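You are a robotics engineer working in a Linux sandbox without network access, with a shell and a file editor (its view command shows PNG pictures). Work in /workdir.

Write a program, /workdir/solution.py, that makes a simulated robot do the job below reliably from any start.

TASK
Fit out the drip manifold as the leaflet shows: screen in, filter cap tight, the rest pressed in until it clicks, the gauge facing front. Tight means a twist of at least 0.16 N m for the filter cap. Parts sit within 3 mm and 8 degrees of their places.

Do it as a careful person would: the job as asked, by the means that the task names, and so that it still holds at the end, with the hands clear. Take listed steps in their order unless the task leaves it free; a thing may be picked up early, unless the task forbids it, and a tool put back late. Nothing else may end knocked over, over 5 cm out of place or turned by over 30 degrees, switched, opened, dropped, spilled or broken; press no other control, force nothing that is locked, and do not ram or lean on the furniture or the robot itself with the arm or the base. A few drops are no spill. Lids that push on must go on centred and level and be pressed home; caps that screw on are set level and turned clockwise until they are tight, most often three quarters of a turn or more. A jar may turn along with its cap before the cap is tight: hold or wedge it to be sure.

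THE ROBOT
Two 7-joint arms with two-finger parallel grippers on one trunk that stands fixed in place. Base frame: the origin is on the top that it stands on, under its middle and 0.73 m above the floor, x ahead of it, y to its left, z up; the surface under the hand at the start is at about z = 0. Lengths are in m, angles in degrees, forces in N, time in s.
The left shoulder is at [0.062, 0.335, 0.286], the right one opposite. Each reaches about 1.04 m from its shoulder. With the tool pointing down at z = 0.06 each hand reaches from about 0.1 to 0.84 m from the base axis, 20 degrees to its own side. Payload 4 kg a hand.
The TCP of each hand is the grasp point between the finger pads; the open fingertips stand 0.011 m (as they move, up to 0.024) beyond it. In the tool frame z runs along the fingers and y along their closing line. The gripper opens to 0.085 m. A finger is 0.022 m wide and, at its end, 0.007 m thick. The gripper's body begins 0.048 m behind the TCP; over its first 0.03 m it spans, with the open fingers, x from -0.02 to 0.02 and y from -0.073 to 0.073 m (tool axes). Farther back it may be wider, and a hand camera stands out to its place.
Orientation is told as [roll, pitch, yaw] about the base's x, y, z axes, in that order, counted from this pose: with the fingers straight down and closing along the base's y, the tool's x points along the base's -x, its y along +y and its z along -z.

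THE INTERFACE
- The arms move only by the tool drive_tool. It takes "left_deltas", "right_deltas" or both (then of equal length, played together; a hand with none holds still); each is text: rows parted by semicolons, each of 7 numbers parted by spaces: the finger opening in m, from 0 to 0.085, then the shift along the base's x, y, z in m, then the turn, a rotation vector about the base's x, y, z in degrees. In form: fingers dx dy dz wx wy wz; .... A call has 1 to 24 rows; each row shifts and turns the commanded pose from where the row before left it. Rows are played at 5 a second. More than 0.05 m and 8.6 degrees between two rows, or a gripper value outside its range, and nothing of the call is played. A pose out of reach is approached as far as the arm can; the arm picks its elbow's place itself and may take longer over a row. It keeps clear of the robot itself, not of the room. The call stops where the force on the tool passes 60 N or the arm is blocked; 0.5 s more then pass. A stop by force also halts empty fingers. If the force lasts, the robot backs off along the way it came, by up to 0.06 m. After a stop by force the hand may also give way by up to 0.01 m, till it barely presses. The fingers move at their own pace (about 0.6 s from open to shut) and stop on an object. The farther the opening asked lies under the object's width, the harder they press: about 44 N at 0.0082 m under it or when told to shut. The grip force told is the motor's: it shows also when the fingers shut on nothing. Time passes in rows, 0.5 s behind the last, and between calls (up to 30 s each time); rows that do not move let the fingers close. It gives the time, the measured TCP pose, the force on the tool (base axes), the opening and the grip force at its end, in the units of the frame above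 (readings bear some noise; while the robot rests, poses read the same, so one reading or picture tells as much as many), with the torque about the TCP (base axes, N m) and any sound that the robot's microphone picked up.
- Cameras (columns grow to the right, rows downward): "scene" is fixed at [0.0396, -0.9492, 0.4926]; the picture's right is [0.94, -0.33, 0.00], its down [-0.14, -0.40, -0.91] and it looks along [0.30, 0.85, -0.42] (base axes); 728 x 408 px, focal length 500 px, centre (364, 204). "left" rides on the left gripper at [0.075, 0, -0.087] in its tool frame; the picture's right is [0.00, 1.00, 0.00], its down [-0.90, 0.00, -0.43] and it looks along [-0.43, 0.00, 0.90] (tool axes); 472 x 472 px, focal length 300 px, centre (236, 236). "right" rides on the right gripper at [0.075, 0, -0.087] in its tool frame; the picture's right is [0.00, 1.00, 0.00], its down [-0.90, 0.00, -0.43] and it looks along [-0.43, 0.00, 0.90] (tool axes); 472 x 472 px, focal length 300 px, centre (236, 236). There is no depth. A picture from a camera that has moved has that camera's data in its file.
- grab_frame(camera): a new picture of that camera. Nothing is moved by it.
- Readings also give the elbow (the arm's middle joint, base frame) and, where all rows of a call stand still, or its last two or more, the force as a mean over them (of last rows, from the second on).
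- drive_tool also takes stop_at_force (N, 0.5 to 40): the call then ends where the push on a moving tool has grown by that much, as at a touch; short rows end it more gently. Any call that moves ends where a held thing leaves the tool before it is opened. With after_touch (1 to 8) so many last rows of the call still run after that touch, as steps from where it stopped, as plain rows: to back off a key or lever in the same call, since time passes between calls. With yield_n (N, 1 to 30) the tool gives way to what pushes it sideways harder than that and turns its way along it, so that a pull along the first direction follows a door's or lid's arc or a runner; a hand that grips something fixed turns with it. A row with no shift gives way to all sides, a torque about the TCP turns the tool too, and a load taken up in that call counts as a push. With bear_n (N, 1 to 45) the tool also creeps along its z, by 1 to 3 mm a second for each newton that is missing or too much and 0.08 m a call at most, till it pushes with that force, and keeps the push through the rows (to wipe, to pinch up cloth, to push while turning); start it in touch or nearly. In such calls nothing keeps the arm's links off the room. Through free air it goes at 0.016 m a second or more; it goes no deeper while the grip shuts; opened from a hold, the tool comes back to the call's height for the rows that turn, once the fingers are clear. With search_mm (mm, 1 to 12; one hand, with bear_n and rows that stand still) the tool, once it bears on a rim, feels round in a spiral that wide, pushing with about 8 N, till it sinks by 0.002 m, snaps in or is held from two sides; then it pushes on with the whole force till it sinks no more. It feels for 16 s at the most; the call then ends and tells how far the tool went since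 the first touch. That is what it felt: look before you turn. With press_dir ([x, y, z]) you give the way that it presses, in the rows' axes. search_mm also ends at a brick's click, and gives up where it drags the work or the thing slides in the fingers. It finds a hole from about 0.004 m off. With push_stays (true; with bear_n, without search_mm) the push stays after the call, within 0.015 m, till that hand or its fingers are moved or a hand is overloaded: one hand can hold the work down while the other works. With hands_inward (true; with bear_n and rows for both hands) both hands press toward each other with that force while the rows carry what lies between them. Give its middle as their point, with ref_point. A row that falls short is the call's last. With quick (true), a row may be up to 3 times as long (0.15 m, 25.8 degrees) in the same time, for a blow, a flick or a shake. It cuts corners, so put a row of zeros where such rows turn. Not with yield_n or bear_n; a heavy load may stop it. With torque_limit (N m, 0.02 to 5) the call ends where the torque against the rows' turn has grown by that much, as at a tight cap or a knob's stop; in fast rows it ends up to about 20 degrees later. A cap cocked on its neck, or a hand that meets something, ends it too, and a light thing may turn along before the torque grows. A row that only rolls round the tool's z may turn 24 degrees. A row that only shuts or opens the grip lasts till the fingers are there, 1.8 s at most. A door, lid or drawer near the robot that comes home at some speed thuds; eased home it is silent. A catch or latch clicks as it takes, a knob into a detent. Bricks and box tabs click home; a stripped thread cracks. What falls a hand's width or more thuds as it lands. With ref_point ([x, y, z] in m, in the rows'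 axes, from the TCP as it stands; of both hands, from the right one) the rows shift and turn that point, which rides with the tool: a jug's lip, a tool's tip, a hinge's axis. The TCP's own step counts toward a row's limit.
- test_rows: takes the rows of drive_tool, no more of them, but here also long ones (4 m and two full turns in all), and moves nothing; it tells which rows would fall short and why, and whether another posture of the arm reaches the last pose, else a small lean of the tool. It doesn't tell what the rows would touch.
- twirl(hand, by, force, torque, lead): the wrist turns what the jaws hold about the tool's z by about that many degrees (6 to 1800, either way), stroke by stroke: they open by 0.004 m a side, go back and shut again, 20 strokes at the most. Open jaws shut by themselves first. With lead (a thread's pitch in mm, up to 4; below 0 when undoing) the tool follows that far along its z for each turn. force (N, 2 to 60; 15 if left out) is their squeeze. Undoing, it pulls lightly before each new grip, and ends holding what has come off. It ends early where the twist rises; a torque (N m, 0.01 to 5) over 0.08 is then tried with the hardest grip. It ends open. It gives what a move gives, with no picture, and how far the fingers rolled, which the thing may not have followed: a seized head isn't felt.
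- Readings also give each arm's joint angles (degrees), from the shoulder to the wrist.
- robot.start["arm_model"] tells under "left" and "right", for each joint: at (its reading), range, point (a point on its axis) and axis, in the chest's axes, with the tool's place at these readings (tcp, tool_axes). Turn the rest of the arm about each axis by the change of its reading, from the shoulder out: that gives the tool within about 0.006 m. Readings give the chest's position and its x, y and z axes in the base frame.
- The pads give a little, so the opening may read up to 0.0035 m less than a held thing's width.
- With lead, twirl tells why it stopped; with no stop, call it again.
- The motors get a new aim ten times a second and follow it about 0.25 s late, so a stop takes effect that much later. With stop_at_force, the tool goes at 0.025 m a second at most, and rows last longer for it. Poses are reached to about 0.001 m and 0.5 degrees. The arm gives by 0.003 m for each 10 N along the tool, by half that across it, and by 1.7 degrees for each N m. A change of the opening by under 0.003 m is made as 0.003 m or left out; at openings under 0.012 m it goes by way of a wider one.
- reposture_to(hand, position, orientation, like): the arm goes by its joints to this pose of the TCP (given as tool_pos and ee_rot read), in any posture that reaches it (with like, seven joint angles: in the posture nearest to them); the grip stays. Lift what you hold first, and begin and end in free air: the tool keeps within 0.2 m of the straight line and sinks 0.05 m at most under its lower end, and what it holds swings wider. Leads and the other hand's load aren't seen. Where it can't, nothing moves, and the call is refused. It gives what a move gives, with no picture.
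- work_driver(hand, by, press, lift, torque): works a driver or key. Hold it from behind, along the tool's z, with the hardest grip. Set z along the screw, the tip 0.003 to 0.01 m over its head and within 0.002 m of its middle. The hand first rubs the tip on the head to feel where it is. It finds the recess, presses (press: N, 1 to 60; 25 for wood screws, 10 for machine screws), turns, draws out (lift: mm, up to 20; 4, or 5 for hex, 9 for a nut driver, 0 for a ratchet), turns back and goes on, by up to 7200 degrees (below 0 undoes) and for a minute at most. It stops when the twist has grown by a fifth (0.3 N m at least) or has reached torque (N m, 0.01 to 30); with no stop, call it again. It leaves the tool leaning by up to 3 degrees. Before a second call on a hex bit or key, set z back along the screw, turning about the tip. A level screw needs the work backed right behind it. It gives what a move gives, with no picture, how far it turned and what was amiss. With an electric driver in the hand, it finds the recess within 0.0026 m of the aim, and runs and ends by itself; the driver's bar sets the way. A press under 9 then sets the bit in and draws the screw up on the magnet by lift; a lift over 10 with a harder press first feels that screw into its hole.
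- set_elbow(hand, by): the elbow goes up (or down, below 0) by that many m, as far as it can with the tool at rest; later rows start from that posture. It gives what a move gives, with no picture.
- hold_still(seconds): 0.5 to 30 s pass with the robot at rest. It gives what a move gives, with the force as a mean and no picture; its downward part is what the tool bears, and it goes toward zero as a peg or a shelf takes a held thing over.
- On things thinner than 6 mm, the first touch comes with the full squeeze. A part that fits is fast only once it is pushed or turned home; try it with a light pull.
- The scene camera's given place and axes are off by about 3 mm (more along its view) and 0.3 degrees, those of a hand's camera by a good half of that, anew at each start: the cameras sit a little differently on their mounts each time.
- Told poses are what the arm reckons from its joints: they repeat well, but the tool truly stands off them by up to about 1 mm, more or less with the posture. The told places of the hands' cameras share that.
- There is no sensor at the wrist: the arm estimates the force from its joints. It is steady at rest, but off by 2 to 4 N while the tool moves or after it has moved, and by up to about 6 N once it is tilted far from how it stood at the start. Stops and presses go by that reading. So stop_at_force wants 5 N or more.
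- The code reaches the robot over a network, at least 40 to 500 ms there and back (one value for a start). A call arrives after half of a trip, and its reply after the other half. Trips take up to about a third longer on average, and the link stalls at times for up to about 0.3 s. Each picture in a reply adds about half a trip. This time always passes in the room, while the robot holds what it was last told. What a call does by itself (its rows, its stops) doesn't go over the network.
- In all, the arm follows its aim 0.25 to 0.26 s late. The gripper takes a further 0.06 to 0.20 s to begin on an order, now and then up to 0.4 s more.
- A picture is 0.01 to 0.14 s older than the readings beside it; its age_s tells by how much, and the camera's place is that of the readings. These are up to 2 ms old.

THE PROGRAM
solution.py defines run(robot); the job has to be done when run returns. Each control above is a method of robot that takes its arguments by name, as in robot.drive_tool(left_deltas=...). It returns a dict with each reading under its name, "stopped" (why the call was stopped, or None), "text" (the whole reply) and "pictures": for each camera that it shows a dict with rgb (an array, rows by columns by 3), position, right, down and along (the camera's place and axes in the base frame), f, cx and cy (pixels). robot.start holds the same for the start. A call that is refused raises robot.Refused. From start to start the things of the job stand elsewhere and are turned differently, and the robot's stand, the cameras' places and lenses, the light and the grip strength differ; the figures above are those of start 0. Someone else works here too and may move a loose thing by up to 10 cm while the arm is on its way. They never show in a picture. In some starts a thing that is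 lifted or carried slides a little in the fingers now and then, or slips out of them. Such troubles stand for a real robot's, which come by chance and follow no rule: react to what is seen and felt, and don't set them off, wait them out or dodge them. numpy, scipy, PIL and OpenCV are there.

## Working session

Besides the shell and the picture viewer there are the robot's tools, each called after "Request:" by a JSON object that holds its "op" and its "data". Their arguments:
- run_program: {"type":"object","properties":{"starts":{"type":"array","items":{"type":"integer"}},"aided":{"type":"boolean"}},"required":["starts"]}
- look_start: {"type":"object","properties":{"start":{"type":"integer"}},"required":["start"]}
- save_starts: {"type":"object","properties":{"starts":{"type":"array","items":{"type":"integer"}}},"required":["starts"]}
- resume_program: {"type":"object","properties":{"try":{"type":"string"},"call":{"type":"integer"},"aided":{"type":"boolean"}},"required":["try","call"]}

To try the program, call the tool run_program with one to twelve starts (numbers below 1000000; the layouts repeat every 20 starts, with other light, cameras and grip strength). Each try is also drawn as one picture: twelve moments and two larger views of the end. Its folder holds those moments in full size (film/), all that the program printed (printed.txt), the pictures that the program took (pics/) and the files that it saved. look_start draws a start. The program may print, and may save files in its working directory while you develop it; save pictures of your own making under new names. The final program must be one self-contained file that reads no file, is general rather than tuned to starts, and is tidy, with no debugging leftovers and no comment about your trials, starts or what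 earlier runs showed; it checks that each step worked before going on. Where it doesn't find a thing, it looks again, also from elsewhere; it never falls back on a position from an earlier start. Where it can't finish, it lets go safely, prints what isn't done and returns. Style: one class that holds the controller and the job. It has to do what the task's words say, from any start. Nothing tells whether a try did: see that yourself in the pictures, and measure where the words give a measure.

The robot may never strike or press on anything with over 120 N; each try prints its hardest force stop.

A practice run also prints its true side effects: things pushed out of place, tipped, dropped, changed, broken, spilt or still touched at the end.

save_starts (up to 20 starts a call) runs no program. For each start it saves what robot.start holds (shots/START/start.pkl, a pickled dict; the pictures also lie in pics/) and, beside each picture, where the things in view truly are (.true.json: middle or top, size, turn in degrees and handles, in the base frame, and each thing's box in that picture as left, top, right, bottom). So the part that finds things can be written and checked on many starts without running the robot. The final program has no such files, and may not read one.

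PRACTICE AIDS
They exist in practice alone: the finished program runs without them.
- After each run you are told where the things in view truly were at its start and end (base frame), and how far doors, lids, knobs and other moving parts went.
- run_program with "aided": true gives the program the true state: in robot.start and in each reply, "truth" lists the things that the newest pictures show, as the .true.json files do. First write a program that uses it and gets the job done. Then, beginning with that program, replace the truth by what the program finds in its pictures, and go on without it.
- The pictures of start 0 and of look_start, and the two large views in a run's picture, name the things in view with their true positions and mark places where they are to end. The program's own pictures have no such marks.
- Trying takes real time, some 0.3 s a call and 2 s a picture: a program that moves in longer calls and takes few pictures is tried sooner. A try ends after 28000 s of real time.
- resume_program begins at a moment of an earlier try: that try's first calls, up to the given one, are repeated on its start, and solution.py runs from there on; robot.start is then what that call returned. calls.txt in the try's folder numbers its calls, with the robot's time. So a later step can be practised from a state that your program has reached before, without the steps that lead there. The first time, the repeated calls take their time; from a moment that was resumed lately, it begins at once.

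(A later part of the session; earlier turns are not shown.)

View /workdir/tmp/a.png

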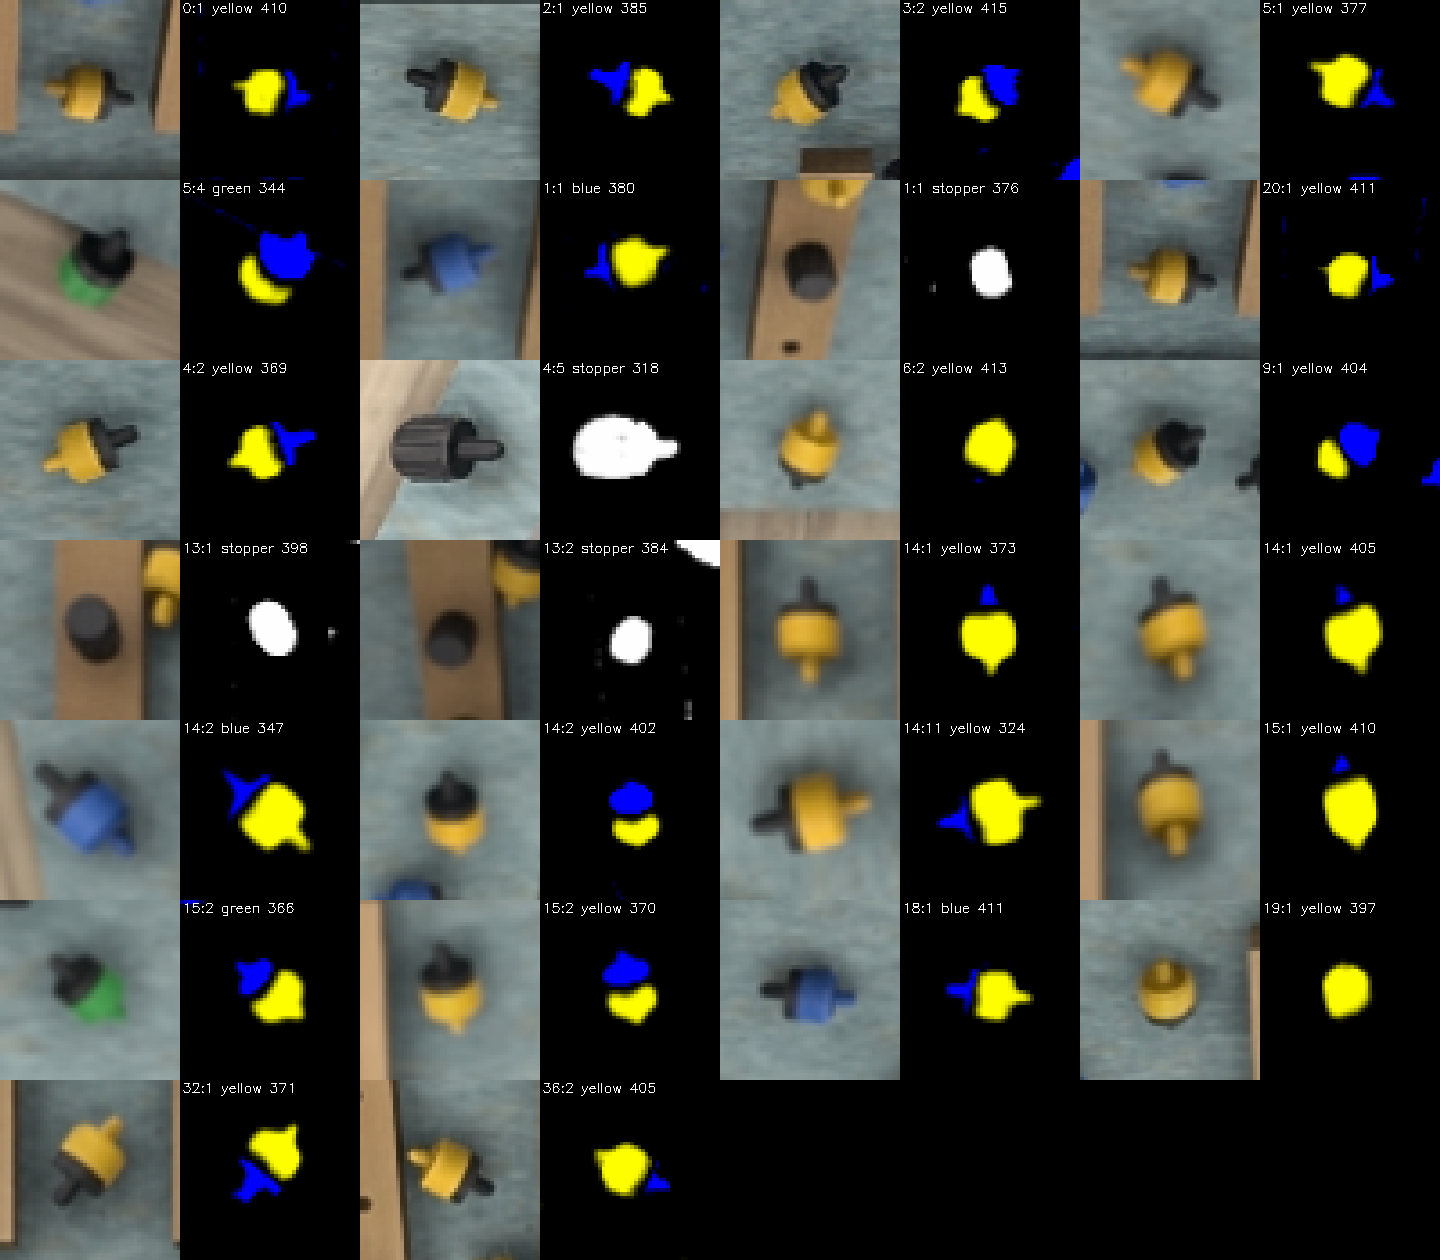

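```bash
cd /workdir && wc -l dev/src/*.py
```

```text
  111 dev/src/a_geometry.py
  108 dev/src/b_models.py
   74 dev/src/c_arm.py
  384 dev/src/d_vision.py
  137 dev/src/e_plan.py
  792 dev/src/f_job.py
 1606 total
```

```bash
cd /workdir && cat dev/src/a_geometry.py dev/src/b_models.py
```

```text
"""Fits out the drip manifold as its leaflet shows.

Lengths are in mm and angles in degrees; metres appear only in the calls to the robot.
Things are found by fitting models made of convex solids to the hand cameras' pictures.
"""
from functools import lru_cache
from itertools import product
from types import SimpleNamespace as Bag

import cv2
import numpy as np
from scipy.spatial import ConvexHull
from scipy.spatial.transform import Rotation

X, Y, UP = np.eye(3)
DOWN = np.diag([-1., 1., -1.])


# ---------------------------------------------------------------- geometry

def unit(vector):
    return vector / np.linalg.norm(vector, axis=-1, keepdims=True)


def turn(vector):
    return Rotation.from_rotvec(vector, degrees=True).as_matrix()


def about(axis, angle):
    return turn(np.multiply.outer(angle, axis))


def turn_vector(matrix):
    return Rotation.from_matrix(matrix).as_rotvec(degrees=True)


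def frame(rotation=np.eye(3), position=(0, 0, 0)):
    """One or many 4 x 4 poses."""
    pose = np.zeros(np.broadcast_shapes(np.shape(rotation)[:-2], np.shape(position)[:-1]) + (4, 4))
    pose[..., :3, :3], pose[..., :3, 3], pose[..., 3, 3] = rotation, position, 1
    return pose


def shifted(pose, shift):
    return frame(pose[..., :3, :3], pose[..., :3, 3] + shift)


def carry(pose, points):
    return points @ np.swapaxes(pose[..., :3, :3], -1, -2) + pose[..., None, :3, 3]


def gap(a, b):
    """Distance and angle between two poses."""
    return np.linalg.norm(a[:3, 3] - b[:3, 3]), np.linalg.norm(turn_vector(a[:3, :3] @ b[:3, :3].T))


def close(a, b, distance, angle):
    return np.less(gap(a, b), (distance, angle)).all()


def solid(tone, points):
    points = np.array(points, float)
    return Bag(tone=tone, points=points, planes=np.unique(ConvexHull(points).equations.round(6), axis=0))


def block(tone, x, y, z):
    return solid(tone, list(product(x, y, z)))


def prism(corners, top):
    return solid('', [(*corner, z) for corner in corners for z in (0, top)])


def rounded(tone, x, y, z, radius):
    """A block with rounded edges."""
    corners, signs = np.array(list(product(*(np.array([x, y, z]) + (radius, -radius))))), np.array(list(product((-1, 1), repeat=3)))
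    return solid(tone, np.vstack([corners + radius * signs * way for way in unit(np.vstack([np.eye(3), 1 - np.eye(3)]))]))


def turned(tone, profile, at=(0, 0), axis='z', sides=24):
    """A solid of revolution from (height, radius) pairs."""
    ring = np.arange(sides) * 2 * np.pi / sides
    points = np.array([(at[0] + r * np.cos(a), at[1] + r * np.sin(a), h) for h, r in profile for a in ring])
    return solid(tone, points[:, {'x': [2, 0, 1], 'y': [0, 2, 1], 'z': [0, 1, 2]}[axis]])


def rod(tone, span, radius, at=(0, 0), axis='z', sides=24):
    return turned(tone, [(h, radius) for h in span], at, axis, sides)


def bore(top, radius, at):
    return rod('hole', (top, top + .1), radius, at, sides=16)


def placed(solids, pose):
    inverse = np.linalg.inv(pose)
    clouds = [carry(pose, s.points) for s in solids]
    return [Bag(tone=s.tone, points=c, planes=s.planes @ inverse, top=round(c[:, 2].max())) for s, c in zip(solids, clouds)]


def skin(solids, step):
    """Points on the solids' faces, about a step apart."""
    points = []
    for s in solids:
        for a, b, c in s.points[ConvexHull(s.points).simplices]:
            n = int(max(np.linalg.norm([a - b, b - c, c - a], axis=1)) / step * 2) + 1
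            points += [a + (b - a) * i / n + (c - a) * j / n for i in range(n + 1) for j in range(n + 1 - i)]
    points = np.vstack([s.points for s in solids] + [points])
    return points[np.unique((points / step).round(), axis=0, return_index=True)[1]]


# ---------------------------------------------------------------- the things of the job

COLOURS = dict(black=(50, 48, 48), grey=(82, 82, 82), plate=(164, 164, 164), white=(205, 202, 195),
               orange=(205, 110, 60), red=(200, 50, 42), blue=(60, 100, 190), green=(45, 140, 60),
               yellow=(205, 155, 35), mesh=(140, 140, 140), wood=(165, 133, 95), hole=(25, 25, 25),
               mat=(126, 142, 141))

MAT_TOP, RACK_TOP, PORT_TOP, TALLEST_PART = 9, 24, 67, 78
RACK_HOLES = list(product((-100, -20), (-255.5, -302.5, -349.5, -396.5)))
BOARD = ([block('mat', (-170, 170), (-430, 430), (0, MAT_TOP)), block('wood', (0, 40), (230, 290), (MAT_TOP, RACK_TOP))]
         + [block('wood', (x - 14, x + 14), (-411, -241), (MAT_TOP, RACK_TOP)) for x in (-100, -20)]
         + [bore(RACK_TOP, 3.5, at) for at in RACK_HOLES])

# The bench round the board, in the board's frame: wall, window and cloth.
BENCH = [block('', (370, 600), (-900, 900), (0, 900)), block('', (-700, 600), (612, 1000), (0, 900)),
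         prism([(48, -503), (10, -540), (-100, -580), (-162, -560), (-157, -465), (-40, -433)], 10),
         prism([(44, -500), (14, -534), (-100, -576), (-162, -560), (-157, -515), (-140, -472), (-42, -440)], 30),
         prism([(16, -504), (-82, -566), (-156, -552), (-152, -518), (-110, -486), (-48, -462)], 55)]
MAT, TABLE = np.array([170, 430]), np.array([[-425, -600], [375, 600]])

# The leaflet, from the middle of its foot: the sheet, steps that cover its slope, and what lies behind its pictures.
SHEET = [solid('white', [(z * .578 + x, y, z) for x in (0, 3) for y in (-210, 210) for z in (0, 275)])]
SLOPE = ([block('', (z * .578 - 4.5, 180), (-217, 217), (0, z + 3)) for z in range(0, 45, 3)]
         + [block('', (z * .578 - 8, 180), (-232, 232), (0, z + 15)) for z in range(45, 280, 15)])
PICTURES = [solid('', [(x, y, z) for y in (-210, 210) for x, z in ((16, 0), (170, 0), (170, 280), (152, 280))])]

# What the hands keep out of until the board has been seen, in the base frame.
UNEXPLORED = [block('', (100, 700), (-700, 700), (0, 110)), block('', (620, 900), (-900, 900), (0, 900)),
              block('', (-400, 900), (520, 1000), (0, 900))]

# The manifold's x runs from the inlet to the outlets, its y to its back; z counts from the table.
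PORTS = [(x, y) for y in (35, -35) for x in (62, 100, 138, 176)]
MANIFOLD = ([block('plate', (-199.6, 199.2), (-64.3, 64.3), (17.8, 18.3)),
             rod('orange', (-200, -178), 7.8, (0, 44), 'x', 16),
             rod('grey', (-178, 38), 11.35, (0, 44), 'x', 16),
             rod('grey', (-46, 46), 12.9, (30, 44), 'y', 16),
             rod('grey', (-156, -124), 14.3, (0, 44), 'x', 16),
             rod('grey', (50, 64), 9, (-140, 0), sides=16),
             block('yellow', (-144.5, -135.5), (-2.45, 2.45), (64, 74)),
             rod('grey', (18.5, 67.6), 23.8, (-78, 0)), rod('grey', (67.6, 76.3), 21.2, (-78, 0)), bore(76.3, 16.4, (-78, 0)),
             rod('yellow', (53, 68), 9, (-12, 0), sides=16), bore(68, 5.6, (-12, 0))]
            + [rod('grey', span, radius, (y, 44), 'x', 16)
               for y in (35, -35) for span, radius in (((38, 186), 11.35), ((186, 198), 13.4))]
            + [rod('white', (54, PORT_TOP), 7.75, at, sides=16) for at in PORTS]
            + [bore(PORT_TOP, 3.2, at) for at in PORTS])
BRACKETS = [block('', (x - 4, x + 4), (y - 14, y + 14), (18, 44)) for x, y in [(-166, 0), *product((81, 157), (35, -35))]]

UPRIGHT, LYING, LYING_OVER, INVERTED = about(X, [0., 90., -90., 180.])


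def part(solids, key, rests, spins, holds, seat, racked=None, topples=()):
    """A kind of part, with its z pointing up when it is fitted.

    key: the solid by whose colour it is spotted; rests: (turn, height of the middle) as it may stand or lie;
    spins: how many turns about z leave it alike; holds: (closing axis, z of the grip point, how far the fingertips
    reach past it, use); seat: the height of its middle when fitted, and where it first meets the manifold;
    racked: the height of its middle where it may stand in a hole of the board; topples: (turn, height of the middle)
    from which it falls onto its handier side when it is let go.
    """
    return Bag(solids=solids, key=solids[key], rests=rests, spins=frame(about(UP, np.arange(spins) * 360. / spins)),
               round=spins > 2, barbed=spins > 2 and racked is not None, holds=holds, seat=seat[0], entry=seat[1], racked=racked,
               topples=list(topples), points=np.vstack([s.points for s in solids]))


def skew_holds(z, depth):
    """Holds for getting a small lying part out of a tight spot."""
    return [(about(X, angle) @ Y, z, depth, 'shift' if angle == 90 else 'free') for angle in range(-75, 91, 15) if angle]


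def dripper(colour):
    return part([turned('black', [(-17, 1.8), (-15, 2.8), (-7, 2.8)], sides=12), rod('black', (-7, -2), 9.4),
                 turned(colour, [(-2, 9.5), (7.3, 9.5), (9.3, 7.5)]), turned(colour, [(9.3, 3), (14, 3), (17, 1.9)], sides=12)],
                2, [(LYING, 9.5)], 24, [(Y, 3, 7.5, 'fit')] + skew_holds(0, 6.5), (74, 84), 30)


KINDS = {
    'screen': part([rod('red', (-31, -23), 15), rod('mesh', (-23, 23), 14.5),
                    turned('red', [(23, 15.1), (29.5, 15.1), (31, 13.6)])],
                   2, [(UPRIGHT, 31), (LYING, 15)], 24, [(Y, 26, 7, 'fit'), (Y, 10, 11, 'shift')], (60, 107.3)),
    'cap': part([turned('black', [(-16, 26.1), (11.7, 26.2), (14, 24.5), (16, 15)])],
                0, [(UPRIGHT, 16), (LYING, 26), (INVERTED, 16)], 24, [(Y, 2, 7, 'screw'), (Y, 0, 11, 'shift')], (83, 91)),
    'handle': part([block('red', (-8.5, 8.5), (-7.4, 7.4), (-10, 2.5)), rounded('red', (-8.6, 8.6), (-7.4, 7.4), (2, 8.6), 1.8),
                    rounded('red', (-26, 26), (-3, 3), (-6.8, 10), 2.1)],
                   0, [(UPRIGHT, 10), (LYING, 7.5), (INVERTED, 10)], 2,
                   [(Y, -1, 6, 'fit'), (X, 6, 6, 'shift'), (X, -4.5, 6.5, 'shift'), (UP, 0, 6.2, 'shift')]
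                   + [(about(Y, angle) @ UP, 0, 6.2, 'free') for angle in (-30, -15, 15, 30)], (74, 84)),
    'gauge': part([turned('black', [(-8.9, 20.9), (6.5, 20.9), (8.9, 19.2)], (0, 10.9), 'y'), rod('white', (-9, -8.9), 18.7, (0, 10.9), 'y'),
                   rod('yellow', (-15, -9), 4.3, sides=12), rod('yellow', (-21, -15), 6.8, sides=12),
                   turned('yellow', [(-32, 2.7), (-30, 3.6), (-21, 3.6)], sides=12)],
                  0, [(LYING, 9), (LYING_OVER, 9)], 1,
                  [(Y, 14, 10, 'fit'), (X, 11, 7.3, 'fit'), (UP, 0, 6, 'shift')]
                  + [(about(Y, angle) @ X, 11, 7, 'free') for angle in (-50, -25, 25, 50)], (88, 100), 45, [(about(X, 12), 32)]),
    'blue': dripper('blue'), 'green': dripper('green'), 'yellow': dripper('yellow'),
    'stopper': part([turned('black', [(-12.5, 1.8), (-10.5, 2.8), (-2.3, 2.8)], sides=12),
                     turned('black', [(-2.3, 8.15), (9.3, 8.15), (12.5, 6.3)])],
                    1, [(LYING, 8), (INVERTED, 12.5)], 24,
                    [(Y, 7.5, 6.3, 'fit'), (Y, 4, 6.3, 'shift'), (Y, -2, 6.8, 'shift')] + skew_holds(3, 5.8), (69.5, 79.5), 26),
}

DRIPPERS = 'yellow', 'blue', 'green'

# The leaflet's steps: the parts of each and their places on the manifold. The gauge's dial looks along -y, to the front.
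STEPS = [[('screen', (-78, 0))], [('cap', (-78, 0))], [('handle', (-140, 0))], [('gauge', (-12, 0))],
         list(zip(('yellow', 'blue', 'green', 'stopper'), PORTS[:4])), list(zip(('blue', 'green', 'stopper', 'yellow'), PORTS[4:]))]
SEATS = [seat for step in STEPS for seat in step]

# What has to be in place first: the cap shuts the screen in, and the fingers need room to turn it.
AFTER = dict(cap='screen', handle='cap', gauge='cap')
```

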